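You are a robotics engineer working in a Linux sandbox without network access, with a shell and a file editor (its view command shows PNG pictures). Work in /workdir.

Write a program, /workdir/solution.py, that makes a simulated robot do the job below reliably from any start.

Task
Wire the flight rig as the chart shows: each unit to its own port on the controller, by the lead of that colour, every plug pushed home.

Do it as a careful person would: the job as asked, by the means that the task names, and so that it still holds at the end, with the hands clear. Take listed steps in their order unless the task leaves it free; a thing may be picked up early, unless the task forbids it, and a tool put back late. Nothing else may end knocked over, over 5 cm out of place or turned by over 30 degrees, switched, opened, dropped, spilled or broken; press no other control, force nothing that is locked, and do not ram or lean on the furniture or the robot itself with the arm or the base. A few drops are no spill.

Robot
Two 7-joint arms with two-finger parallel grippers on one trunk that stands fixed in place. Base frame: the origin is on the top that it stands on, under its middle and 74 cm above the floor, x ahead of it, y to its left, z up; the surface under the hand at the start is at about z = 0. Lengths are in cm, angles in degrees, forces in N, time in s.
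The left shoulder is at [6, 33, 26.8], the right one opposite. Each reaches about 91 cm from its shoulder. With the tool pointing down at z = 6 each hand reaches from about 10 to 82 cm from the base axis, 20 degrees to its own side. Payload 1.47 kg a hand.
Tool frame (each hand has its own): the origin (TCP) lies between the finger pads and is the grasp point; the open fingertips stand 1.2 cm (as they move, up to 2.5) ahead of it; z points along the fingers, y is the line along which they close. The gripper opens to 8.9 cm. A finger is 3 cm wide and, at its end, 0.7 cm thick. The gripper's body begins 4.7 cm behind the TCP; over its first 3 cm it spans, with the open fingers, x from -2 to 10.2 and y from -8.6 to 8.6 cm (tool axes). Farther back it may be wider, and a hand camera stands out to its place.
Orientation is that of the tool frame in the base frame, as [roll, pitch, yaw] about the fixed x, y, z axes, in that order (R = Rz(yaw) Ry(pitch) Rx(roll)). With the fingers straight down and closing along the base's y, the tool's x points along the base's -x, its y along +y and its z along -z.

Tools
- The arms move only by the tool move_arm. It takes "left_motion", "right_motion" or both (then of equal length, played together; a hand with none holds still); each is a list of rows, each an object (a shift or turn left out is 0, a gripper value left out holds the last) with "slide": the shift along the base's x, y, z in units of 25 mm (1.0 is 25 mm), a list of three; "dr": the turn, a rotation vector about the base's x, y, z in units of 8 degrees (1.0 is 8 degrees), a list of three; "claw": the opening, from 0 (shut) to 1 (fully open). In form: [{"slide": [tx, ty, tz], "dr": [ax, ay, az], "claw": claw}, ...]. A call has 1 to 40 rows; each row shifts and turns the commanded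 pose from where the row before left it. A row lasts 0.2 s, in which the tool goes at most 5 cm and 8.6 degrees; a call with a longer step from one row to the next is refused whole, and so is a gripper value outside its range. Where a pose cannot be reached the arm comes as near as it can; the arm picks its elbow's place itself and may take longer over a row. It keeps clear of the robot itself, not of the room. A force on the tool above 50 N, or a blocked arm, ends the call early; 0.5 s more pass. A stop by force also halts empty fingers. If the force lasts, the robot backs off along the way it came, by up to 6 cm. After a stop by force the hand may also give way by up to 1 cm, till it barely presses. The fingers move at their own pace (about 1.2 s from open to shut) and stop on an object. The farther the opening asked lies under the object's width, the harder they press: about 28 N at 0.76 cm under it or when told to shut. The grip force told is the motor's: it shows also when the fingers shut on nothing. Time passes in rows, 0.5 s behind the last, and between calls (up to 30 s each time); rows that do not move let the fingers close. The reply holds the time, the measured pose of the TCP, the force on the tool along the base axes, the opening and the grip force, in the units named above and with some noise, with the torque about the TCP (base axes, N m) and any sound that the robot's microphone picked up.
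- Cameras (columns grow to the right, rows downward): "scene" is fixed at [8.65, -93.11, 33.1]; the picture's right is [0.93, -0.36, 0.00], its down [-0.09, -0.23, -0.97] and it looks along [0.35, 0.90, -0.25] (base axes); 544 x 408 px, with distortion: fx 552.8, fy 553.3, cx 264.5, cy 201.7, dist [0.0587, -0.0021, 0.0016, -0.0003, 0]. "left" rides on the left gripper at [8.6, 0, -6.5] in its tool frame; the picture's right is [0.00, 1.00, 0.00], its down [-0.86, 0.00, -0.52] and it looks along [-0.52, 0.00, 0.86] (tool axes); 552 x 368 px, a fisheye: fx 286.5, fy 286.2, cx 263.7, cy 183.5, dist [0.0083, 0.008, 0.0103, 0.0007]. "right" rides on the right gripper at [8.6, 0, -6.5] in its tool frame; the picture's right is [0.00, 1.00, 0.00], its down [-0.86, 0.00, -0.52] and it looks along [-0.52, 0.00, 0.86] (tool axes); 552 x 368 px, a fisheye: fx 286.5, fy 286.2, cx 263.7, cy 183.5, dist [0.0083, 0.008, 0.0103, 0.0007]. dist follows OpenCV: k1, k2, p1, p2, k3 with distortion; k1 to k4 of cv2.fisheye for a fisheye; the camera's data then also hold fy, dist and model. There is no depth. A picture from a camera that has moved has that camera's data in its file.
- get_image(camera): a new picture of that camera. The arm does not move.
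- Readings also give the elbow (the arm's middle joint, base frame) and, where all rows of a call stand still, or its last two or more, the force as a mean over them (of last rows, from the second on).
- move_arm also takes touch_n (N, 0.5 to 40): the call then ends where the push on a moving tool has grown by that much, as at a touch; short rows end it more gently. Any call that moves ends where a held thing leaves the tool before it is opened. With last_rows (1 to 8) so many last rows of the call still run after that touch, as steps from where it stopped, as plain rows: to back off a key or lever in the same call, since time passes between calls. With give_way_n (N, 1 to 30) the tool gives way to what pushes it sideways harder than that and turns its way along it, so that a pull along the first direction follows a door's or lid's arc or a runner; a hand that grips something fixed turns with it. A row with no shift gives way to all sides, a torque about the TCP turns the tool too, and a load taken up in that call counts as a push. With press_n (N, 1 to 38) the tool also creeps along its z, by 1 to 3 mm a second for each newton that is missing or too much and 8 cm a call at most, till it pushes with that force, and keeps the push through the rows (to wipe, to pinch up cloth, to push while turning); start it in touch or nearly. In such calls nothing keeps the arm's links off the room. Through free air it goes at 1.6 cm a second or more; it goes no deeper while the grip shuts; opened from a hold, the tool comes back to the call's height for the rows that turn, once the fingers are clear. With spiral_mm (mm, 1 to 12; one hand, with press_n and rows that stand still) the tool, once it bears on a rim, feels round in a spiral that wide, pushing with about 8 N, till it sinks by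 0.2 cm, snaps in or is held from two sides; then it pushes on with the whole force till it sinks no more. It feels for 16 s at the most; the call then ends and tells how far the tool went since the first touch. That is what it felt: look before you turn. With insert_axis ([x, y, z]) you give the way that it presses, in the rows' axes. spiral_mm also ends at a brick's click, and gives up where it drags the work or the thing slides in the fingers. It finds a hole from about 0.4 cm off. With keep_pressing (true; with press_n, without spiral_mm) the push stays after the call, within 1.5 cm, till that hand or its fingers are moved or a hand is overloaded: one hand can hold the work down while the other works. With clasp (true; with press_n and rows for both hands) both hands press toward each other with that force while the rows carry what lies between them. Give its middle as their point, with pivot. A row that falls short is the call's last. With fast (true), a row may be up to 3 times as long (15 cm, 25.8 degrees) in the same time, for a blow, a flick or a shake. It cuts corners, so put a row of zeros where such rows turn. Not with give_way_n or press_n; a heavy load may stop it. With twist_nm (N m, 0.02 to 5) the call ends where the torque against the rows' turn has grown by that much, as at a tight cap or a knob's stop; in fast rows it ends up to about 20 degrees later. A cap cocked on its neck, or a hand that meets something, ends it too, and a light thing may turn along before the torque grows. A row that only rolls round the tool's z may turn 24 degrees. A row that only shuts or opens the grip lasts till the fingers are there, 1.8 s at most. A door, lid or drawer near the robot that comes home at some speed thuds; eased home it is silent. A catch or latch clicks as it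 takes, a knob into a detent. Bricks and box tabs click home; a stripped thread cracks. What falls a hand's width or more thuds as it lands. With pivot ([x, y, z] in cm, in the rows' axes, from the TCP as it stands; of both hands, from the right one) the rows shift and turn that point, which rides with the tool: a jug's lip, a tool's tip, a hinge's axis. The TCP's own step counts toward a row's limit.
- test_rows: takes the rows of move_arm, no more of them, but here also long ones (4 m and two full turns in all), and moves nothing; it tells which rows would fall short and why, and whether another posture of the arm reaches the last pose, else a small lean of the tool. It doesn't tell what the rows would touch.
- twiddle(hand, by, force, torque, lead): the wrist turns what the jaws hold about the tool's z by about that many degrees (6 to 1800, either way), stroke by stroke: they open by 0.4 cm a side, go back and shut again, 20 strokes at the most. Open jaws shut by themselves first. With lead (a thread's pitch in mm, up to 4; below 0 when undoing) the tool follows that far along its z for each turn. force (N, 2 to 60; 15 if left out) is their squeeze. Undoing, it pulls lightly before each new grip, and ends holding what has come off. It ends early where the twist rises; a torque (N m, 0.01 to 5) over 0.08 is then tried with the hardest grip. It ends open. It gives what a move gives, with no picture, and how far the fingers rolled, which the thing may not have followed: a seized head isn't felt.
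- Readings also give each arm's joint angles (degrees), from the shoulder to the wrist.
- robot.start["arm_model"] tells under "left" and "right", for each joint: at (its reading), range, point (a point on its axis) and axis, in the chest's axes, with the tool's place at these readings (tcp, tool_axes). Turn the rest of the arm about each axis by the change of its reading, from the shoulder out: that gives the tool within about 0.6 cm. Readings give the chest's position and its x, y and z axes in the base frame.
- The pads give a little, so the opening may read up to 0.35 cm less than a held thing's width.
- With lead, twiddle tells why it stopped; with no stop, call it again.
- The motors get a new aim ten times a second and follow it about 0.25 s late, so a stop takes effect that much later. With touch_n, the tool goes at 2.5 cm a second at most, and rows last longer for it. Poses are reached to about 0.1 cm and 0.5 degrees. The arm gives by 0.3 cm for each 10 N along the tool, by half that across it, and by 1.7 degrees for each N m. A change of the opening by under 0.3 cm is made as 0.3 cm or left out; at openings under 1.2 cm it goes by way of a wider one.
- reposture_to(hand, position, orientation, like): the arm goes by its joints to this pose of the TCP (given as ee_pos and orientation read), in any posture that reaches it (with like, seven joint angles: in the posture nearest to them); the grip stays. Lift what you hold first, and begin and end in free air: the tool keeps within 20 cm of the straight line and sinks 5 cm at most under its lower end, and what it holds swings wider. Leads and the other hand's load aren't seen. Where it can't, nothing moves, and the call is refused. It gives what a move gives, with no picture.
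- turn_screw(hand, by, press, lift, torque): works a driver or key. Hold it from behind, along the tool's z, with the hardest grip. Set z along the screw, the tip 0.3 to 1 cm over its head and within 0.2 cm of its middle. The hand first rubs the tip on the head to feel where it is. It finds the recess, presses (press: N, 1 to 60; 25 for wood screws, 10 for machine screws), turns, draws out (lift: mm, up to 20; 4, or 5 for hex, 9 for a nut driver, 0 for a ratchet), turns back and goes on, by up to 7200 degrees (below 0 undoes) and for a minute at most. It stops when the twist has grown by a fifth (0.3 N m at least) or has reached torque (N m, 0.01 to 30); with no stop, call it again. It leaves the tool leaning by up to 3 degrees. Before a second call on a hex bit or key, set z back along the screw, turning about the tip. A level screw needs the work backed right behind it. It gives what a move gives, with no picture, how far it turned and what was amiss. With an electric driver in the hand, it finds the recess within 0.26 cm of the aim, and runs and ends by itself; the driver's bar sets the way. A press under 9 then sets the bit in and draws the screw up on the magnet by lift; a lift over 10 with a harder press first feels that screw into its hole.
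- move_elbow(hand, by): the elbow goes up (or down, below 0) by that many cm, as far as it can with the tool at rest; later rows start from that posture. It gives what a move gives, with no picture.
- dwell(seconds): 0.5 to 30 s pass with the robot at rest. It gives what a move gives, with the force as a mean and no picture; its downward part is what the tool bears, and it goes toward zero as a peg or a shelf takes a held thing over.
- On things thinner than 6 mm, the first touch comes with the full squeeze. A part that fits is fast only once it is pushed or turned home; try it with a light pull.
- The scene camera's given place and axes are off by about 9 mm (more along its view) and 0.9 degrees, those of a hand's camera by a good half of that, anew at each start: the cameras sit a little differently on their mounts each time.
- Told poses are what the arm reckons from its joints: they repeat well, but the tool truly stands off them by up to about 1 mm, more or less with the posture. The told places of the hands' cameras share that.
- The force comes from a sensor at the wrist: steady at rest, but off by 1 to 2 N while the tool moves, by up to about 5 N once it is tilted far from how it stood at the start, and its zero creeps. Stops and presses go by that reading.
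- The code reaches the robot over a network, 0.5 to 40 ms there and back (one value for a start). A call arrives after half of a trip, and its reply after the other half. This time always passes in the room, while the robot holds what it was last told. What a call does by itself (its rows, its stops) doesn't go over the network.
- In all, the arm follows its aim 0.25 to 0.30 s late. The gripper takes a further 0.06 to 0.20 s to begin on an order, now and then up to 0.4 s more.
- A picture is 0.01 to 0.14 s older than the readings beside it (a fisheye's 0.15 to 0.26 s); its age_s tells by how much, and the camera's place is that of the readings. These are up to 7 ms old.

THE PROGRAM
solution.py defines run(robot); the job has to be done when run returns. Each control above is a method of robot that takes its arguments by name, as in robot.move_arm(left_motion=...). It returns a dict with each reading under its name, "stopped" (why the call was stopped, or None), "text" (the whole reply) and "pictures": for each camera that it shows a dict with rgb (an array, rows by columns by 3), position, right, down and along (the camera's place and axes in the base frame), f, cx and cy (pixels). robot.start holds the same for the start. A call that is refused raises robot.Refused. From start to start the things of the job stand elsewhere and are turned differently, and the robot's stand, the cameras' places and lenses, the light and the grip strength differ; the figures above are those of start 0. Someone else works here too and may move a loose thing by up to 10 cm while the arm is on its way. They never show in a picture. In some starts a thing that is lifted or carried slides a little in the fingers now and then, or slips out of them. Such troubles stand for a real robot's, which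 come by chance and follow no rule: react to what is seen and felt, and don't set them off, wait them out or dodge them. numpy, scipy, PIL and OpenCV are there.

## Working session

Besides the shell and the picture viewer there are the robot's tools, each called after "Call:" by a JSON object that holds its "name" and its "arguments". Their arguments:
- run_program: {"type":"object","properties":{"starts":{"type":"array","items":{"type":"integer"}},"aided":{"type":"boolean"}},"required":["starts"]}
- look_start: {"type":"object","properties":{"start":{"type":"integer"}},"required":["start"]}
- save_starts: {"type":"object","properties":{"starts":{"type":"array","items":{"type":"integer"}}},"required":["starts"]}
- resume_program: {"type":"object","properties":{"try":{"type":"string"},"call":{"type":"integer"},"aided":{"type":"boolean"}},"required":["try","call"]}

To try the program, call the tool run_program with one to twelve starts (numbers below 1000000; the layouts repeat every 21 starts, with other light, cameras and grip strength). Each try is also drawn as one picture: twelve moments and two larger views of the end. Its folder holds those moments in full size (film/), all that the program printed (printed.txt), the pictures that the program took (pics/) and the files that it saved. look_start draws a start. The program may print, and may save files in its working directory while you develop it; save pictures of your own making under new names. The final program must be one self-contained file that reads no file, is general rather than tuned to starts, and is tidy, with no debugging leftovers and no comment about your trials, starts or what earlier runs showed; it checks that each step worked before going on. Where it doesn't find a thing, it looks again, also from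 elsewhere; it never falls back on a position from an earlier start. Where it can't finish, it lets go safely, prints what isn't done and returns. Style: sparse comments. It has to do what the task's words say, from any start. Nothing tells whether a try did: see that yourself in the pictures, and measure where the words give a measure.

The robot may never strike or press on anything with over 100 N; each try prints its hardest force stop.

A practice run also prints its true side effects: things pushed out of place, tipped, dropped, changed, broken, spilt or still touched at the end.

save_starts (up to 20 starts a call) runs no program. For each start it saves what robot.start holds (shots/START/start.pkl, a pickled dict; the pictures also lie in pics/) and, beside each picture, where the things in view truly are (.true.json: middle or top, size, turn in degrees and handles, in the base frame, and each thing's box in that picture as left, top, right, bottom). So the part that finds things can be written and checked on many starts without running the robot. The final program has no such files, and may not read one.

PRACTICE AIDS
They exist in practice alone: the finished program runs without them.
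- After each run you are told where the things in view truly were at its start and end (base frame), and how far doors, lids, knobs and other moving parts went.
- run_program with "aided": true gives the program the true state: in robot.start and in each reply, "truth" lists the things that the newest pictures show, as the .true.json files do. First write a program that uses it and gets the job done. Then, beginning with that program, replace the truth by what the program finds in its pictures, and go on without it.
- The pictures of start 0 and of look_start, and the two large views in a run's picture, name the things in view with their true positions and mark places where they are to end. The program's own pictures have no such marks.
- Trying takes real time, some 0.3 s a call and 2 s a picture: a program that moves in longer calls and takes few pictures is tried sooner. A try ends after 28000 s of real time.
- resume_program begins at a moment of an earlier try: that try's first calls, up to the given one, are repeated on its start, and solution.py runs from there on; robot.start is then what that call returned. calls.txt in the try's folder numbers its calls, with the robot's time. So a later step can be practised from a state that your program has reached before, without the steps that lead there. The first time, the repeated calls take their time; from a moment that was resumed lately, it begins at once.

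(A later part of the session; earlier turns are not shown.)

```bash
cd /workdir && sed -n 1,420p final_v5.py
```

```text
"""Wires the flight rig: finds the sockets and the plugs with the hand cameras and pushes each plug home.

Lengths are in cm, angles in degrees, forces in N.
"""
from collections import Counter, namedtuple
from contextlib import suppress
from functools import cached_property, lru_cache

import cv2
import numpy as np
from scipy import ndimage
from scipy.optimize import least_squares
from scipy.spatial.transform import Rotation

UP = np.array([0.0, 0.0, 1.0])
TOOL_DOWN = np.diag([-1.0, 1.0, -1.0])
CAMERA_AT = np.array([8.6, 0.0, -6.5])
FULL_OPENING = 8.9
FINGERTIPS = 2.54  # ahead of the TCP, with the fingers nearly shut
GRIP_BACK = 1.9  # from the front of a plug's body to the TCP
TRAVEL_HEIGHT, CARRY_HEIGHT, HOVER_HEIGHT = 12.0, 8.8, 8.3
NEAREST = 20.0  # the least x at which the hands have room to work
# Wrist over, elbow a little inward: the last joint stays mid-range and the elbow keeps off the walls.
POSTURE = [118.0, 25.0, -127.0, 127.0, -158.0, -71.0, -16.0]

HUES = {"red": -1.0, "orange": 24.0, "yellow": 50.0, "green": 135.0, "blue": 222.0}

Kind = namedtuple("Kind", "round width height tip tip_width tip_height")
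BARREL = Kind(True, 1.3, 1.3, 0.9, 0.55, 0.55)
JACK = Kind(True, 1.3, 1.3, 1.4, 0.35, 0.35)
FLAT = Kind(False, 1.7, 1.1, 0.9, 1.2, 0.45)
BLOCK = Kind(False, 1.6, 1.3, 1.3, 1.17, 0.8)
BODY = 2.8
RELIEF = 0.9
RELIEF_RADIUS = 0.31
CORD_RADIUS = 0.19
CORD_LENGTH = 38.5

# Sockets from left to right: name, row of the chart, kind, rough offset from the controller's middle.
Socket = namedtuple("Socket", "name row kind offset")
SOCKETS = [
    Socket("battery", 0, BARREL, 25.35), Socket("receiver", 1, JACK, 15.3),
    Socket("POWER", 0, BARREL, 7.6), Socket("RADIO", 1, JACK, 3.8), Socket("AIR", 2, FLAT, 0.0),
    Socket("AIL", 3, BLOCK, -3.8), Socket("ELEV", 4, BLOCK, -7.6),
    Socket("airspeed", 2, FLAT, -14.7), Socket("aileron", 3, BLOCK, -23.2), Socket("elevator", 4, BLOCK, -31.7),
]
SOCKET_HEIGHT = 4.5
BOARD_TOP, BOARD_LIP, BOARD_END, UNIT_TOP = 1.2, 0.4, 5.7, 7.5
CHART_DEPTH = 13.0
FLUSH_WITHIN, SQUARE_WITHIN = 0.25, 4.2
MOST_ROUNDS = 45


class Setback(Exception):
    """A step that didn't work."""


def heading(yaw):
    return np.array([np.cos(np.radians(yaw)), np.sin(np.radians(yaw)), 0.0])


def frame(yaw=0.0, pitch=0.0, roll=0.0):
    """Axes ahead, left and up; a positive pitch raises the first."""
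    return Rotation.from_euler("ZYX", [yaw, -pitch, roll], degrees=True).as_matrix()


def tool(yaw=0.0, tilt=0.0, roll=0.0):
    return frame(yaw, tilt, roll) @ TOOL_DOWN


def wrap(angle):
    return (angle + 180.0) % 360.0 - 180.0


def bearing(direction):
    return np.degrees(np.arctan2(direction[1], direction[0]))


def level(point, z):
    """The point at another height."""
    return np.array([point[0], point[1], z], float)


class View:
    """A fisheye picture; mount is the correction (shift, turn) of its camera, in the camera's axes."""

    def __init__(self, picture, mount):
        self.rgb = picture["rgb"]
        self.mount = mount
        self.focal = np.array([picture["f"], picture["fy"]], float)
        self.centre = np.array([picture["cx"], picture["cy"]], float)
        self.dist = np.array(picture["dist"], float)
        self.told_at = np.array(picture["position"], float)
        u, _, vt = np.linalg.svd(np.array([picture["right"], picture["down"], picture["along"]], float).T)
        self.told_axes = u @ vt

    def pose(self, mount=None):
        mount = self.mount if mount is None else mount
        return self.told_at + self.told_axes @ mount[:3], self.told_axes @ Rotation.from_rotvec(mount[3:]).as_matrix()

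    def _stretch(self, angle):
        k, a = self.dist, angle * angle
        return 1 + a * (k[0] + a * (k[1] + a * (k[2] + a * k[3])))

    def project(self, points, mount=None):
        at, axes = self.pose(mount)
        q = (np.asarray(points) - at) @ axes
        r = np.hypot(q[..., 0], q[..., 1]) + 1e-9
        angle = np.arctan2(r, q[..., 2])
        return q[..., :2] * (angle * self._stretch(angle) / r)[..., None] * self.focal + self.centre

    def rays(self, pixels):
        xy = (np.asarray(pixels, float) - self.centre) / self.focal
        r = np.linalg.norm(xy, axis=-1) + 1e-9
        angle = r
        for _ in range(8):
            angle = r / self._stretch(angle)
        return np.concatenate([xy * (np.sin(angle) / r)[..., None], np.cos(angle)[..., None]], -1) @ self.pose()[1].T

    def on_level(self, pixels, z):
        at, rays = self.pose()[0], self.rays(pixels)
        return at + rays * ((z - at[2]) / np.minimum(rays[..., 2], -1e-3))[..., None]

    def shows(self, pixels, margin=2):
        h, w = self.rgb.shape[:2]
        u, v = pixels[..., 0], pixels[..., 1]
        return (u >= margin) & (u <= w - 1 - margin) & (v >= margin) & (v <= h - 1 - margin)

    def sample(self, image, points):
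        pixels = self.project(points).astype(np.float32)
        return cv2.remap(image, pixels[..., 0], pixels[..., 1], cv2.INTER_LINEAR), self.shows(pixels)

    @cached_property
    def hsv(self):
        """Hue, saturation and value, with the table taken for white."""
        rgb = cv2.GaussianBlur(self.rgb.astype(np.float32), (0, 0), 0.6)
        upper = rgb[:len(rgb) // 2:3, ::3].reshape(-1, 3)
        light = upper.max(axis=1)
        table = np.median(upper[(np.ptp(upper, axis=1) < 0.45 * light) & (light >= np.percentile(light, 30))], axis=0)
        return cv2.split(cv2.cvtColor(rgb / table, cv2.COLOR_RGB2HSV))

    @cached_property
    def fingers(self):
        """The pixels that the black fingers take up."""
        _, saturation, value = self.hsv
        dark = ndimage.binary_opening((value < 0.4) & (saturation * value < 0.1), iterations=3)
        return ndimage.binary_dilation(dark, iterations=5)

    @cached_property
    def cover(self):
        """For each lead's colour, the share of every pixel that it covers."""
        hue, saturation, value = self.hsv
        off = np.abs(wrap(hue - np.array(list(HUES.values()), np.float32)[:, None, None]))
        vivid = (saturation > 0.42) & (saturation * value > 0.07) & (off.min(axis=0) < 25)
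        vivid = cv2.morphologyEx(vivid.astype(np.uint8), cv2.MORPH_OPEN, np.ones((2, 2), np.uint8)) > 0
        nearest, window, cover = off.argmin(axis=0), np.ones((5, 5), np.uint8), {}
        for n, colour in enumerate(HUES):
            core = vivid & (nearest == n)
            tint = saturation * value * np.cos(np.radians(np.minimum(off[n], 90))) * (core | ~vivid)
            high, low = cv2.dilate(tint * core, window), cv2.erode(tint, window)
            share = np.clip((tint - low) / np.maximum(high - low, 0.03), 0, 1) * (high > 0)
            cover[colour] = np.maximum(share, cv2.erode(core.astype(np.uint8), window[:3, :3])).astype(np.float32)
        return cover


def grid(origin, across, down, half_width, half_height, step):
    a = np.arange(-round(half_width / step), round(half_width / step) + 1) * step
    b = np.arange(-round(half_height / step), round(half_height / step) + 1) * step
    return origin + a[None, :, None] * across + b[:, None, None] * down


class Rig:
    """The row of sockets: its middle, the way the plugs go in, and each socket's offset along the row."""

    def __init__(self, middle, yaw, offsets=None):
        self.middle, self.yaw = np.array(middle, float), float(yaw)
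        self.offsets = np.array([s.offset for s in SOCKETS]) if offsets is None else np.array(offsets)
        self.axes = frame(self.yaw)
        self.ahead, self.left = self.axes[:, 0], self.axes[:, 1]
        self.sockets = self.middle + self.offsets[:, None] * self.left

    def local(self, points):
        """Depth behind the faces, offset along the row, and height above the table."""
        return (np.asarray(points) - self.middle * [1, 1, 0]) @ self.axes

    def place(self, depth, offset, height):
        return self.middle * [1, 1, 0] + self.axes @ [depth, offset, height]

    def holds(self, points, margin=0.0):
        """Whether points lie in the board or in the row of units on it."""
        depth, offset, height = np.moveaxis(self.local(points), -1, 0)
        along = (offset > self.offsets[-1] - BOARD_END - margin) & (offset < self.offsets[0] + BOARD_END + margin)
        return along & np.where(height < BOARD_TOP + margin, depth > -BOARD_LIP - margin,
                                (depth > -margin) & (height < UNIT_TOP + margin))

    def hides(self, view):
        """The pixels that show the rig, or what stands behind it, rather than the table."""
        rows, cols = view.rgb.shape[:2]
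        pixels = np.mgrid[1:cols:3, 1:rows:3].T
        table, at = view.on_level(pixels, 0.0), view.pose()[0]
        hidden = self.local(table)[..., 0] > 11
        for z in np.arange(0.6, UNIT_TOP, 0.55):
            hidden |= self.holds(table + (at - table) * z / at[2])
        return np.kron(hidden, np.ones((3, 3), bool))[:rows, :cols]

    def edges(self):
        """Points along the top edges of the board and of the units."""
        right, left = self.offsets[-1] - BOARD_END, self.offsets[0] + BOARD_END
        points = []
        for front, height in ((-BOARD_LIP, BOARD_TOP), (0.0, UNIT_TOP), (2.0, 2 * UNIT_TOP)):
            points += [(front, offset, height) for offset in np.arange(right, left, 0.4)]
            points += [(depth, end, height) for depth in np.arange(front, 12, 0.4) for end in (right, left)]
        return self.place(0, 0, 0) + np.array(points) @ self.axes.T


def dark_spots(view, points, step):
    """Dark patches that stand alone on an even ground, in the plane sampled by points: (pixel, width, height)."""
    value, seen = view.sample(view.rgb.max(axis=2).astype(np.float32), points)
    value = cv2.GaussianBlur(value, (0, 0), 0.04 / step)
    size = 2 * int(0.65 / step) + 1
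    ground = cv2.morphologyEx(value, cv2.MORPH_CLOSE, np.ones((size, size), np.uint8))
    labels, _ = ndimage.label(value < 0.7 * ground)
    near, far, spots = int(round(0.2 / step)), int(round(0.42 / step)), []
    for n, (rows, cols) in enumerate(ndimage.find_objects(labels), 1):
        r0, r1, c0, c1 = rows.start - far, rows.stop + far, cols.start - far, cols.stop + far
        width, height = (cols.stop - cols.start) * step, (rows.stop - rows.start) * step
        if min(r0, c0) < 0 or r1 > value.shape[0] or c1 > value.shape[1] or not seen[r0:r1, c0:c1].all():
            continue
        if not (0.2 < width < 2.2 and 0.2 < height < 1.6):
            continue
        patch, inside = value[r0:r1, c0:c1], labels[r0:r1, c0:c1] == n
        distance = ndimage.distance_transform_edt(~inside)
        ring = patch[(distance > near) & (distance <= far)]
        low, face = np.percentile(ring, [2, 50])
        dark = np.percentile(patch[inside], 30)
        if dark > 0.72 * face or face - low > 0.4 * (face - dark) or inside.sum() * step ** 2 < 0.6 * width * height:
            continue
        weight = np.clip(((face - patch) / (face - dark) - 0.25) / 0.4, 0, 1) * (distance <= near)
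        where = np.indices(patch.shape).reshape(2, -1).T * step
        spread = np.sqrt(12 * np.diag(np.cov(where.T, aweights=weight.ravel())))
        centre = np.tensordot(weight, points[r0:r1, c0:c1], 2) / weight.sum()
        spots.append((view.project(centre), spread[1], spread[0]))
    return spots


def size_error(kind, width, height):
    shrink = 0.87 if kind.round else 1.0
    return max(abs(np.log(width / (shrink * (kind.tip_width + 0.12)))),
               abs(np.log(height / (shrink * (kind.tip_height + 0.12)))))


def find_rig(views):
    """The rough place of the row of sockets, from their pattern; None where it doesn't show."""
    places, misfit = [], []
    for view in views:
        at, axes = view.pose()
        ahead = heading(bearing(axes[:, 2]))
        origin = at * [1, 1, 0] + 22 * ahead + SOCKET_HEIGHT * UP
        for pixel, width, height in dark_spots(view, grid(origin, np.cross(ahead, UP), -UP, 34, 9, 0.05), 0.05):
            place = view.on_level(pixel, SOCKET_HEIGHT)
            scale = (place - at) @ ahead / 22
            places.append(place)
            misfit.append([size_error(s.kind, width * scale, height * scale) for s in SOCKETS])
    if len(places) < 6:
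        return None
    places, alike = np.array(places), np.exp(-(np.array(misfit) / 0.4) ** 2)
    offsets = np.array([s.offset for s in SOCKETS])
    best = (5.0, None)
    for yaw in np.arange(-30.0, 30.1, 1.0):
        local = places @ frame(yaw)
        middles = local[:, None, :2] - offsets[None, :, None] * [0, 1]
        for guess in middles[alike > 0.3]:
            weight = alike * np.exp(-0.5 * (((middles - guess) / [1.0, 0.9]) ** 2).sum(-1))
            score = weight.max(axis=0).sum()
            if score > best[0]:
                middle = np.tensordot(weight, middles, 2) / weight.sum()
                best = (score, Rig(frame(yaw) @ [*middle, SOCKET_HEIGHT], yaw))
    return best[1]


def spot_socket(view, rig, index, reach):
    """The pixel of a socket's middle, if it shows within reach of where it is expected."""
    place, kind = rig.sockets[index], SOCKETS[index].kind
    sight = place - view.pose()[0]
    distance = np.linalg.norm(sight)
    if distance > 32 or sight @ rig.ahead < 0.42 * distance or not view.shows(view.project(place)):
        return None
    found = []
    for pixel, width, height in dark_spots(view, grid(place, -rig.left, -UP, 1.4 + reach, 1.2 + reach, 0.03), 0.03):
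        ray = view.rays(pixel)
        miss = np.linalg.norm(ray * (sight @ rig.ahead) / (ray @ rig.ahead) - sight)
        if miss < reach and size_error(kind, width, height) < (0.45 if kind.round else 0.25):
            found.append((miss, pixel))
    return min(found, key=lambda f: f[0])[1] if found else None


def adjust(rig, mounts, sightings):
    """Fits the rig and the cameras' mounts (changed in place) to sightings (hand, view, sockets, pixels).

    Returns the rig and the misses in pixels.
    """
    hands = list(mounts)
    rough = np.array([s.offset for s in SOCKETS])

    def unpack(x):
        return Rig(x[:3], x[3], x[4:14]), dict(zip(hands, x[14:].reshape(-1, 6)))

    def misses(x):
        row, mount = unpack(x)
        return np.concatenate([view.project(row.sockets[which], mount[hand]) - pixels
                               for hand, view, which, pixels in sightings])

    def cost(x):
        prior = [(x[4:14] - rough) / 0.5, (x[14:].reshape(-1, 6) / ([0.6] * 3 + [0.015] * 3)).ravel()]
        return np.concatenate([misses(x).ravel() / 0.7, *prior])

    start = np.concatenate([rig.middle, [rig.yaw], rig.offsets, *mounts.values()])
    x = least_squares(cost, start, loss="soft_l1", x_scale="jac").x
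    rig, fitted = unpack(x)
    for hand in hands:
        mounts[hand][:] = fitted[hand]
    return rig, np.linalg.norm(misses(x), axis=1)


def sight_sockets(rig, views, reach):
    sightings = []
    for hand, view in views:
        pixels = {i: spot_socket(view, rig, i, reach) for i in range(len(SOCKETS))}
        which = [i for i, pixel in pixels.items() if pixel is not None]
        if which:
            sightings.append((hand, view, which, np.array([pixels[i] for i in which])))
    return sightings


def chart_colours(view, rig):
    """The colours of the chart's lines from top to bottom; None unless they all show, evenly spaced."""
    step, window = 0.1, 8.0
    points = grid(rig.place(CHART_DEPTH, 0.0, 18.0), -rig.left, -UP, 32, 12, step)
    lengths = []
    for cover in view.cover.values():
        share, seen = view.sample(cover, points)
        lengths.append(window * ndimage.uniform_filter(share * seen, (3, int(window / step))))
    lengths = np.array(lengths)
    column = lengths[:, :, lengths.max(axis=1).min(axis=0).argmax()]
    lines = dict(zip(view.cover, column.argmax(axis=1) * step))
    spacing = np.diff(sorted(lines.values()))
    if column.max(axis=1).min() < 3.5 or spacing.min() < max(0.6 * spacing.max(), 1.5):
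        return None
    return sorted(lines, key=lines.get)


def ring(x, radius, count=16):
    angle = np.arange(count) * 2 * np.pi / count
    return np.stack([np.full(count, x), radius * np.cos(angle), radius * np.sin(angle)], -1)


class Plug:
    """A plug: the middle of its body's front face, and its axes ahead, left and up."""

    def __init__(self, colour, kind, at, axes):
        self.colour, self.kind, self.at, self.axes = colour, kind, np.array(at, float), axes
        self.ahead = axes[:, 0]
        self.middle = self.at - BODY / 2 * self.ahead
        self.yaw = bearing(self.ahead)
        self.pitch = np.degrees(np.arcsin(np.clip(self.ahead[2], -1, 1)))
        self.snared, self.seen_from = False, None

    def moved(self, change):
        """Shifted along its own axes, and turned about its middle by roll, pitch and yaw."""
        axes = self.axes @ frame(*change[:2:-1])
        return Plug(self.colour, self.kind, self.middle + self.axes @ change[:3] + BODY / 2 * axes[:, 0], axes)

    def carried(self, at, axes):
        """Taken from the frame with this origin and these axes into the one they are given in."""
        return Plug(self.colour, self.kind, at + axes @ self.at, axes @ self.axes)

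    def within(self, at, axes):
        return self.carried(-axes.T @ at, axes.T)

    def flat(self):
        """Laid flat on the table."""
        return Plug(self.colour, self.kind, level(self.at, self.kind.height / 2), frame(self.yaw))

    def bulk(self):
        """Points on the plug's top, from its front to the end of the strain relief."""
        half, top = self.kind.width / 2, self.kind.height / 2 - CORD_RADIUS
        points = [(x, y, top) for x in np.linspace(-BODY, 0, 8) for y in (-half, 0, half)]
        return self.at + np.array(points + [(-BODY - RELIEF, 0, 0)]) @ self.axes.T

    def stub(self):
        """The same with the stiff start of the cord."""
        return np.concatenate([self.bulk(), self.at - np.outer(BODY + RELIEF + np.arange(0.5, 2.1, 0.5), self.ahead)])

    def parts(self):
        """The corners of the body, the strain relief and the start of the cord."""
        kind, neck = self.kind, -BODY - RELIEF
        if kind.round:
            body = np.concatenate([ring(0, kind.width / 2), ring(-BODY, kind.width / 2)])
        else:
            body = np.array([[x, y * kind.width / 2, z * kind.height / 2]
                             for x in (0, -BODY) for y in (-1, 1) for z in (-1, 1)])
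        relief = np.concatenate([ring(-BODY, RELIEF_RADIUS, 8), ring(neck, RELIEF_RADIUS, 8)])
        cord = np.concatenate([ring(neck, CORD_RADIUS, 8), ring(neck - 1.2, CORD_RADIUS, 8)])
        return [self.at + part @ self.axes.T for part in (body, relief, cord)]

    def inset(self, view, pixels):
        """How far pixels lie inside the plug's outline."""
        inset = -np.inf
        for part in self.parts():
            corners = view.project(part)
            corners = corners[cv2.convexHull(corners.astype(np.float32), returnPoints=False)[:, 0]]
            edges = np.roll(corners, -1, axis=0) - corners
            inward = edges[:, ::-1] * [-1, 1] / (np.linalg.norm(edges, axis=1, keepdims=True) + 1e-9)
            inset = np.maximum(inset, (inward @ pixels.T - (inward * corners).sum(axis=1)[:, None]).min(axis=0))
        return inset


def patch_round(view, plug, margin):
    """The pixels on and near a plug that nothing of another colour hides, and its colour's cover of them."""
    at = view.pose()[0]
```

Call:
{"name": "run_program", "arguments": {"starts": [211,212,213,214,215,216,217,218,219,220], "aided": false}}

```text
start 211: the program ran to its end; ended at 956 s after 616 calls; force stops 0; side effects: none; picture: runs/033_start211/film.png
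truly, at the start (base frame, cm): red rig lead middle [28.2, 40.1, 0.2]; red plug middle [40.9, 37.4, 0.7], turned -127.0 degrees; red plug middle [34.2, 28.6, 0.7], turned -127.0 degrees; yellow rig lead middle [18.5, 10.5, 0.2]; yellow plug middle [29.9, 17.4, 0.7], turned -82.0 degrees; yellow plug middle [30.8, 6.6, 0.7], turned -83.0 degrees; blue rig lead middle [38.2, 4.5, 0.5]; blue plug middle [39.3, -6.7, 0.6], turned -102.0 degrees; blue plug middle [41.6, 4.0, 0.6], turned -102.0 degrees; green rig lead middle [18.7, -1.8, 0.2]; green plug middle [28.3, -11.3, 0.7], turned -118.0 degrees; green plug middle [31.0, -1.3, 0.7], turned -115.0 degrees; orange rig lead middle [28.0, -25.3, 0.2]; orange plug middle [40.1, -30.4, 0.7], turned -88.0 degrees; orange plug middle [39.7, -19.4, 0.7], turned -88.0 degrees; wiring chart middle [66.2, -5.9, 13.3], turned -93.0 degrees
truly, at the end (base frame, cm): red rig lead middle [31.5, 17.4, 2.2]; red plug middle [42.6, 26.5, 4.5], turned -90.0 degrees; red plug middle [42.6, 8.8, 4.5], turned -90.0 degrees; yellow rig lead middle [31.2, 10.9, 2.1]; yellow plug middle [42.7, 16.5, 4.5], turned -90.0 degrees; yellow plug middle [42.8, 5.0, 4.5], turned -90.0 degrees; blue rig lead middle [37.4, -1.2, 3.6]; blue plug middle [42.6, -13.5, 4.5], turned -90.0 degrees; blue plug middle [42.6, 1.2, 4.5], turned -90.0 degrees; green rig lead middle [31.7, -12.3, 2.3]; green plug middle [42.8, -22.0, 4.5], turned -90.0 degrees; green plug middle [42.8, -2.6, 4.5], turned -90.0 degrees; orange rig lead middle [32.4, -18.5, 2.0]; orange plug middle [42.8, -30.5, 4.5], turned -90.0 degrees; orange plug middle [42.8, -6.4, 4.5], turned -90.0 degrees; wiring chart middle [66.2, -5.9, 13.3], turned -93.0 degrees
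All ten plugs are home.

start 212: the program ran to its end; ended at 839 s after 557 calls; force stops 0; side effects: none; picture: runs/033_start212/film.png
truly, at the start (base frame, cm): red rig lead middle [15.7, 14.9, 0.3]; red plug middle [23.5, 25.3, 0.7], turned -62.0 degrees; red plug middle [28.7, 15.5, 0.7], turned -62.0 degrees; yellow rig lead middle [27.0, 15.6, 0.6]; yellow plug middle [40.3, 20.5, 0.7], turned -110.0 degrees; yellow plug middle [36.5, 10.2, 0.7], turned -110.0 degrees; blue rig lead middle [25.1, -0.7, 0.2]; blue plug middle [36.4, -7.1, 0.6], turned -91.0 degrees; blue plug middle [37.0, 3.9, 0.6], turned -94.0 degrees; green rig lead middle [21.5, -11.4, 0.3]; green plug middle [34.6, -12.0, 0.7], turned -68.0 degrees; green plug middle [30.4, -1.8, 0.7], turned -68.0 degrees; orange rig lead middle [24.4, -37.6, 0.2]; orange plug middle [37.1, -41.0, 0.7], turned -80.0 degrees; orange plug middle [35.2, -30.1, 0.7], turned -80.0 degrees; wiring chart middle [64.9, 0.3, 13.3], turned -88.0 degrees
truly, at the end (base frame, cm): red rig lead middle [31.6, 17.6, 2.2]; red plug middle [42.6, 26.5, 4.5], turned -90.0 degrees; red plug middle [42.6, 8.8, 4.5], turned -90.0 degrees; yellow rig lead middle [32.3, 7.2, 2.4]; yellow plug middle [42.8, 16.5, 4.5], turned -90.0 degrees; yellow plug middle [42.8, 5.0, 4.5], turned -90.0 degrees; blue rig lead middle [31.3, -6.6, 2.1]; blue plug middle [42.6, -13.5, 4.5], turned -90.0 degrees; blue plug middle [42.6, 1.2, 4.5], turned -90.0 degrees; green rig lead middle [31.7, -12.3, 2.2]; green plug middle [42.8, -22.0, 4.5], turned -90.0 degrees; green plug middle [42.8, -2.6, 4.5], turned -90.0 degrees; orange rig lead middle [32.3, -18.3, 2.3]; orange plug middle [42.8, -30.5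, 4.5], turned -90.0 degrees; orange plug middle [42.8, -6.4, 4.5], turned -90.0 degrees
All ten plugs are home.

start 213: the program ran to its end; ended at 847 s after 557 calls; force stops 0; side effects: none; picture: runs/033_start213/film.png
truly, at the start (base frame, cm): red rig lead middle [29.7, 35.2, 0.2]; red plug middle [41.7, 39.9, 0.7], turned -94.0 degrees; red plug middle [41.0, 28.9, 0.7], turned -94.0 degrees; yellow rig lead middle [23.1, 15.5, 0.2]; yellow plug middle [34.2, 21.5, 0.7], turned -84.0 degrees; yellow plug middle [35.7, 11.7, 0.7], turned -88.0 degrees; blue rig lead middle [25.9, 12.9, 0.3]; blue plug middle [36.3, 5.4, 0.6], turned -100.0 degrees; blue plug middle [38.5, 16.1, 0.6], turned -100.0 degrees; green rig lead middle [20.5, -6.3, 0.2]; green plug middle [31.9, -12.7, 0.7], turned -95.0 degrees; green plug middle [32.8, -1.8, 0.7], turned -95.0 degrees; orange rig lead middle [25.5, -39.3, 0.2]; orange plug middle [38.5, -41.4, 0.7], turned -74.0 degrees; orange plug middle [35.5, -30.8, 0.7], turned -74.0 degrees; wiring chart middle [64.3, -1.0, 13.3], turned -89.0 degrees
truly, at the end (base frame, cm): red rig lead middle [31.5, 17.4, 2.2]; red plug middle [42.6, 26.5, 4.5], turned -90.0 degrees; red plug middle [42.6, 8.8, 4.5], turned -90.0 degrees; yellow rig lead middle [31.2, 10.9, 2.1]; yellow plug middle [42.9, 16.5, 4.5], turned -90.0 degrees; yellow plug middle [42.9, 5.0, 4.5], turned -90.0 degrees; blue rig lead middle [31.3, -6.4, 2.2]; blue plug middle [42.6, -13.5, 4.5], turned -90.0 degrees; blue plug middle [42.6, 1.2, 4.5], turned -90.0 degrees; green rig lead middle [31.7, -12.3, 2.1]; green plug middle [42.8, -22.0, 4.5], turned -91.0 degrees; green plug middle [42.8, -2.6, 4.5], turned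 -90.0 degrees; orange rig lead middle [32.3, -18.3, 2.5]; orange plug middle [42.8, -30.5, 4.5], turned -90.0 degrees; orange plug middle [42.8, -6.4, 4.5], turned -90.0 degrees
All ten plugs are home.

start 214: the program ran to its end; ended at 988 s after 629 calls; force stops 0; side effects: none; picture: runs/033_start214/film.png
truly, at the start (base frame, cm): red rig lead middle [23.7, 24.4, 0.2]; red plug middle [34.1, 32.2, 0.7], turned -78.0 degrees; red plug middle [36.3, 21.4, 0.7], turned -78.0 degrees; yellow rig lead middle [28.8, 8.4, 0.2]; yellow plug middle [41.5, 11.9, 0.7], turned -99.0 degrees; yellow plug middle [39.7, 1.0, 0.7], turned -100.0 degrees; blue rig lead middle [20.9, -6.4, 0.2]; blue plug middle [33.4, -9.9, 0.6], turned -81.0 degrees; blue plug middle [31.5, 0.8, 0.6], turned -82.0 degrees; green rig lead middle [21.8, -18.8, 0.2]; green plug middle [29.9, -29.0, 0.7], turned -117.0 degrees; green plug middle [34.9, -19.2, 0.7], turned -117.0 degrees; orange rig lead middle [26.9, -35.5, 0.2]; orange plug middle [33.3, -47.0, 0.7], turned -126.0 degrees; orange plug middle [39.8, -38.1, 0.7], turned -126.0 degrees; wiring chart middle [65.1, -5.5, 13.3], turned -94.0 degrees
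truly, at the end (base frame, cm): red rig lead middle [31.5, 12.4, 2.2]; red plug middle [42.6, 21.5, 4.5], turned -90.0 degrees; red plug middle [42.6, 3.8, 4.5], turned -90.0 degrees; yellow rig lead middle [31.2, 5.9, 2.1]; yellow plug middle [42.9, 11.5, 4.5], turned -90.0 degrees; yellow plug middle [42.8, 0.0, 4.5], turned -90.0 degrees; blue rig lead middle [31.4, -12.0, 2.0]; blue plug middle [42.6, -18.5, 4.5], turned -90.0 degrees; blue plug middle [42.6, -3.8, 4.4], turned -90.0 degrees; green rig lead middle [31.7, -17.3, 2.1]; green plug middle [42.8, -27.0, 4.5], turned -90.0 degrees; green plug middle [42.8, -7.6, 4.4], turned -90.0 degrees; orange rig lead middle [32.3, -23.4, 2.5]; orange plug middle [42.8, -35.5, 4.5], turned -90.0 degrees; orange plug middle [42.8, -11.4, 4.5], turned -89.0 degrees; wiring chart middle [65.1, -5.5, 13.3], turned -94.0 degrees
Setback: the blue plug was pushed away
All ten plugs are home.

start 215: the program ran to its end; ended at 899 s after 600 calls; force stops 0; side effects: none; picture: runs/033_start215/film.png
truly, at the start (base frame, cm): red rig lead middle [30.6, 44.6, 0.2]; red plug middle [43.3, 47.2, 0.7], turned -104.0 degrees; red plug middle [40.7, 36.5, 0.7], turned -104.0 degrees; yellow rig lead middle [26.8, 15.6, 0.3]; yellow plug middle [39.7, 18.5, 0.7], turned -102.0 degrees; yellow plug middle [37.3, 7.7, 0.7], turned -102.0 degrees; blue rig lead middle [22.1, 12.0, 0.2]; blue plug middle [30.6, 2.3, 0.6], turned -114.0 degrees; blue plug middle [35.0, 12.3, 0.6], turned -113.0 degrees; green rig lead middle [25.7, -13.4, 0.4]; green plug middle [38.0, -15.0, 0.7], turned -68.0 degrees; green plug middle [35.9, -4.4, 0.7], turned -68.0 degrees; orange rig lead middle [25.8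, -23.8, 0.2]; orange plug middle [35.4, -32.8, 0.7], turned -109.0 degrees; orange plug middle [38.8, -22.3, 0.7], turned -109.0 degrees; wiring chart middle [65.3, -1.9, 13.3], turned -89.0 degrees
truly, at the end (base frame, cm): red rig lead middle [31.5, 27.6, 2.2]; red plug middle [42.6, 36.5, 4.5], turned -90.0 degrees; red plug middle [42.6, 18.8, 4.5], turned -90.0 degrees; yellow rig lead middle [31.2, 20.9, 2.1]; yellow plug middle [42.9, 26.5, 4.5], turned -90.0 degrees; yellow plug middle [42.9, 15.0, 4.5], turned -90.0 degrees; blue rig lead middle [31.4, 3.9, 2.1]; blue plug middle [42.6, -3.5, 4.5], turned -90.0 degrees; blue plug middle [42.6, 11.2, 4.5], turned -90.0 degrees; green rig lead middle [31.7, -2.2, 2.1]; green plug middle [42.8, -12.0, 4.5], turned -90.0 degrees; green plug middle [42.8, 7.4, 4.5], turned -90.0 degrees; orange rig lead middle [32.3, -8.4, 2.3]; orange plug middle [42.8, -20.5, 4.5], turned -90.0 degrees; orange plug middle [42.8, 3.6, 4.4], turned -90.0 degrees
All ten plugs are home.

start 216: the program ran to its end; ended at 1043 s after 695 calls; force stops 0; side effects: none; picture: runs/033_start216/film.png
truly, at the start (base frame, cm): red rig lead middle [14.8, 15.4, 0.2]; red plug middle [22.7, 25.7, 0.7], turned -63.0 degrees; red plug middle [27.7, 15.9, 0.7], turned -63.0 degrees; yellow rig lead middle [26.0, 7.0, 0.2]; yellow plug middle [36.5, 14.9, 0.7], turned -78.0 degrees; yellow plug middle [38.8, 4.2, 0.7], turned -78.0 degrees; blue rig lead middle [28.0, -5.9, 0.4]; blue plug middle [39.1, -12.4, 0.6], turned -93.0 degrees; blue plug middle [39.7, -1.4, 0.6], turned -93.0 degrees; green rig lead middle [17.4, -4.9, 0.2]; green plug middle [28.8, -11.4, 0.7], turned -95.0 degrees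; green plug middle [29.8, -0.5, 0.7], turned -95.0 degrees; orange rig lead middle [24.4, -23.7, 0.2]; orange plug middle [36.5, -28.8, 0.7], turned -88.0 degrees; orange plug middle [36.1, -17.8, 0.7], turned -88.0 degrees; wiring chart middle [65.7, -3.0, 13.3], turned -90.0 degrees
truly, at the end (base frame, cm): red rig lead middle [31.5, 17.8, 2.2]; red plug middle [42.6, 26.5, 4.5], turned -90.0 degrees; red plug middle [42.6, 8.8, 4.5], turned -90.0 degrees; yellow rig lead middle [31.2, 10.8, 2.1]; yellow plug middle [42.9, 16.5, 4.5], turned -90.0 degrees; yellow plug middle [42.8, 5.0, 4.5], turned -90.0 degrees; blue rig lead middle [31.5, -6.3, 2.4]; blue plug middle [42.6, -13.5, 4.5], turned -90.0 degrees; blue plug middle [42.6, 1.2, 4.5], turned -90.0 degrees; green rig lead middle [31.7, -11.7, 2.2]; green plug middle [42.8, -22.0, 4.5], turned -90.0 degrees; green plug middle [42.8, -2.6, 4.5], turned -90.0 degrees; orange rig lead middle [32.4, -18.5, 2.2]; orange plug middle [42.8, -30.5, 4.5], turned -90.0 degrees; orange plug middle [42.8, -6.4, 4.5], turned -90.0 degrees
Setback: no room to take hold of the green lead
All ten plugs are home.

start 217: the program ran to its end; ended at 823 s after 556 calls; force stops 0; side effects: none; picture: runs/033_start217/film.png
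truly, at the start (base frame, cm): red rig lead middle [16.2, 13.8, 0.2]; red plug middle [25.0, 23.4, 0.7], turned -68.0 degrees; red plug middle [29.2, 13.2, 0.7], turned -68.0 degrees; yellow rig lead middle [27.7, 11.8, 0.3]; yellow plug middle [36.4, 21.6, 0.7], turned -66.0 degrees; yellow plug middle [40.9, 11.5, 0.7], turned -66.0 degrees; blue rig lead middle [27.0, -10.2, 0.3]; blue plug middle [40.0, -10.5, 0.6], turned -66.0 degrees; blue plug middle [35.5, -0.4, 0.6], turned -66.0 degrees; green rig lead middle [17.2, -18.2, 0.3]; green plug middle [28.9, -24.4, 0.7], turned -93.0 degrees; green plug middle [29.4, -13.3, 0.7], turned -92.0 degrees; orange rig lead middle [16.9, -19.9, 0.2]; orange plug middle [25.9, -29.4, 0.7], turned -114.0 degrees; orange plug middle [30.2, -19.3, 0.7], turned -111.0 degrees; wiring chart middle [65.4, -4.4, 13.3], turned -91.0 degrees
truly, at the end (base frame, cm): red rig lead middle [31.6, 17.9, 2.1]; red plug middle [42.6, 26.5, 4.5], turned -90.0 degrees; red plug middle [42.6, 8.8, 4.5], turned -90.0 degrees; yellow rig lead middle [31.2, 10.5, 2.1]; yellow plug middle [42.8, 16.5, 4.5], turned -90.0 degrees; yellow plug middle [42.8, 5.0, 4.5], turned -90.0 degrees; blue rig lead middle [31.8, -8.4, 2.3]; blue plug middle [42.6, -13.5, 4.5], turned -90.0 degrees; blue plug middle [42.6, 1.2, 4.5], turned -90.0 degrees; green rig lead middle [31.7, -11.5, 2.2]; green plug middle [42.8, -22.0, 4.5], turned -90.0 degrees; green plug middle [42.8, -2.6, 4.5], turned -90.0 degrees; orange rig lead middle [32.4, -18.3, 2.3]; orange plug middle [42.8, -30.5, 4.5], turned -90.0 degrees; orange plug middle [42.8, -6.4, 4.5], turned -90.0 degrees; wiring chart middle [65.4, -4.4, 13.3], turned -91.0 degrees
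All ten plugs are home.

start 218: the program ran to its end; ended at 834 s after 567 calls; force stops 0; side effects: none; picture: runs/033_start218/film.png
truly, at the start (base frame, cm): red rig lead middle [28.7, 19.0, 0.3]; red plug middle [39.2, 26.4, 0.7], turned -80.0 degrees; red plug middle [41.2, 15.6, 0.7], turned -80.0 degrees; yellow rig lead middle [17.5, 15.4, 0.2]; yellow plug middle [30.5, 17.3, 0.7], turned -106.0 degrees; yellow plug middle [27.4, 6.8, 0.7], turned -106.0 degrees; blue rig lead middle [28.1, 0.0, 0.2]; blue plug middle [39.9, -4.6, 0.6], turned -88.0 degrees; blue plug middle [39.6, 6.3, 0.6], turned -88.0 degrees; green rig lead middle [20.0, -18.1, 0.2]; green plug middle [32.1, -23.1, 0.7], turned -88.0 degrees; green plug middle [31.7, -12.2, 0.7], turned -88.0 degrees; orange rig lead middle [27.2, -28.3, 0.2]; orange plug middle [37.4, -35.1, 0.7], turned -106.0 degrees; orange plug middle [40.4, -24.5, 0.7], turned -106.0 degrees; wiring chart middle [66.2, 4.1, 13.3], turned -94.0 degrees
truly, at the end (base frame, cm): red rig lead middle [31.5, 17.5, 2.3]; red plug middle [42.6, 26.5, 4.5], turned -90.0 degrees; red plug middle [42.6, 8.8, 4.5], turned -90.0 degrees; yellow rig lead middle [31.3, 11.5, 2.1]; yellow plug middle [42.9, 16.5, 4.5], turned -90.0 degrees; yellow plug middle [42.8, 5.0, 4.5], turned -90.0 degrees; blue rig lead middle [31.4, -7.0, 2.1]; blue plug middle [42.6, -13.5, 4.5], turned -90.0 degrees; blue plug middle [42.6, 1.2, 4.4], turned -90.0 degrees; green rig lead middle [31.7, -11.9, 2.1]; green plug middle [42.8, -22.0, 4.5], turned -90.0 degrees; green plug middle [42.8, -2.6, 4.5], turned -90.0 degrees; orange rig lead middle [32.4, -19.2, 2.3]; orange plug middle [42.8, -30.5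, 4.5], turned -90.0 degrees; orange plug middle [42.8, -6.4, 4.5], turned -90.0 degrees
All ten plugs are home.

start 219: the program ran to its end; ended at 952 s after 619 calls; force stops 0; side effects: none; picture: runs/033_start219/film.png
truly, at the start (base frame, cm): red rig lead middle [25.3, 29.9, 0.2]; red plug middle [36.2, 36.9, 0.7], turned -82.0 degrees; red plug middle [37.7, 26.0, 0.7], turned -82.0 degrees; yellow rig lead middle [17.3, 9.2, 0.3]; yellow plug middle [30.4, 10.1, 0.7], turned -111.0 degrees; yellow plug middle [26.5, -0.2, 0.7], turned -112.0 degrees; blue rig lead middle [22.1, -5.0, 0.3]; blue plug middle [35.1, -5.2, 0.6], turned -67.0 degrees; blue plug middle [30.5, 4.7, 0.6], turned -65.0 degrees; green rig lead middle [19.6, -16.0, 0.3]; green plug middle [31.6, -21.8, 0.7], turned -91.0 degrees; green plug middle [31.4, -10.9, 0.7], turned -95.0 degrees; orange rig lead middle [28.4, -34.1, 0.2]; orange plug middle [36.7, -44.3, 0.7], turned -116.0 degrees; orange plug middle [41.5, -34.5, 0.7], turned -116.0 degrees; wiring chart middle [66.7, -12.3, 13.3], turned -91.0 degrees
truly, at the end (base frame, cm): red rig lead middle [31.5, 17.4, 2.2]; red plug middle [42.6, 26.5, 4.5], turned -90.0 degrees; red plug middle [42.6, 8.8, 4.5], turned -90.0 degrees; yellow rig lead middle [31.2, 10.5, 2.1]; yellow plug middle [42.8, 16.5, 4.5], turned -90.0 degrees; yellow plug middle [42.8, 5.0, 4.5], turned -90.0 degrees; blue rig lead middle [31.3, -6.4, 2.1]; blue plug middle [42.6, -13.5, 4.5], turned -90.0 degrees; blue plug middle [42.6, 1.2, 4.5], turned -90.0 degrees; green rig lead middle [31.7, -12.2, 2.1]; green plug middle [42.8, -22.0, 4.5], turned -90.0 degrees; green plug middle [42.8, -2.6, 4.5], turned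 -90.0 degrees; orange rig lead middle [32.3, -18.3, 2.5]; orange plug middle [42.8, -30.5, 4.5], turned -90.0 degrees; orange plug middle [42.8, -6.4, 4.5], turned -90.0 degrees; wiring chart middle [66.7, -12.3, 13.3], turned -91.0 degrees
All ten plugs are home.

start 220: the program ran to its end; ended at 861 s after 572 calls; force stops 0; side effects: none; picture: runs/033_start220/film.png
truly, at the start (base frame, cm): red rig lead middle [28.2, 29.9, 0.2]; red plug middle [37.1, 39.5, 0.7], turned -67.0 degrees; red plug middle [41.1, 29.3, 0.7], turned -70.0 degrees; yellow rig lead middle [25.7, 19.4, 0.4]; yellow plug middle [38.2, 23.2, 0.7], turned -100.0 degrees; yellow plug middle [36.9, 12.3, 0.7], turned -99.0 degrees; blue rig lead middle [26.8, -3.2, 0.2]; blue plug middle [40.1, -5.9, 0.6], turned -70.0 degrees; blue plug middle [36.4, 4.4, 0.6], turned -70.0 degrees; green rig lead middle [16.8, -14.3, 0.2]; green plug middle [28.5, -20.2, 0.7], turned -92.0 degrees; green plug middle [28.9, -9.2, 0.7], turned -92.0 degrees; orange rig lead middle [27.3, -38.0, 0.2]; orange plug middle [40.1, -41.0, 0.7], turned -78.0 degrees; orange plug middle [37.8, -30.2, 0.7], turned -78.0 degrees; wiring chart middle [64.5, 1.9, 13.3], turned -89.0 degrees
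truly, at the end (base frame, cm): red rig lead middle [31.5, 17.4, 2.2]; red plug middle [42.6, 26.5, 4.5], turned -90.0 degrees; red plug middle [42.6, 8.8, 4.5], turned -90.0 degrees; yellow rig lead middle [31.2, 11.0, 2.1]; yellow plug middle [42.8, 16.5, 4.5], turned -90.0 degrees; yellow plug middle [42.9, 5.0, 4.5], turned -90.0 degrees; blue rig lead middle [31.4, -5.1, 2.2]; blue plug middle [42.6, -13.5, 4.5], turned -90.0 degrees; blue plug middle [42.6, 1.2, 4.5], turned -90.0 degrees; green rig lead middle [31.7, -12.4, 2.0]; green plug middle [42.8, -22.0, 4.5], turned -90.0 degrees; green plug middle [42.8, -2.6, 4.5], turned -89.0 degrees; orange rig lead middle [32.3, -18.3, 2.4]; orange plug middle [42.8, -30.5, 4.5], turned -90.0 degrees; orange plug middle [42.8, -6.4, 4.5], turned -90.0 degrees
All ten plugs are home.
```

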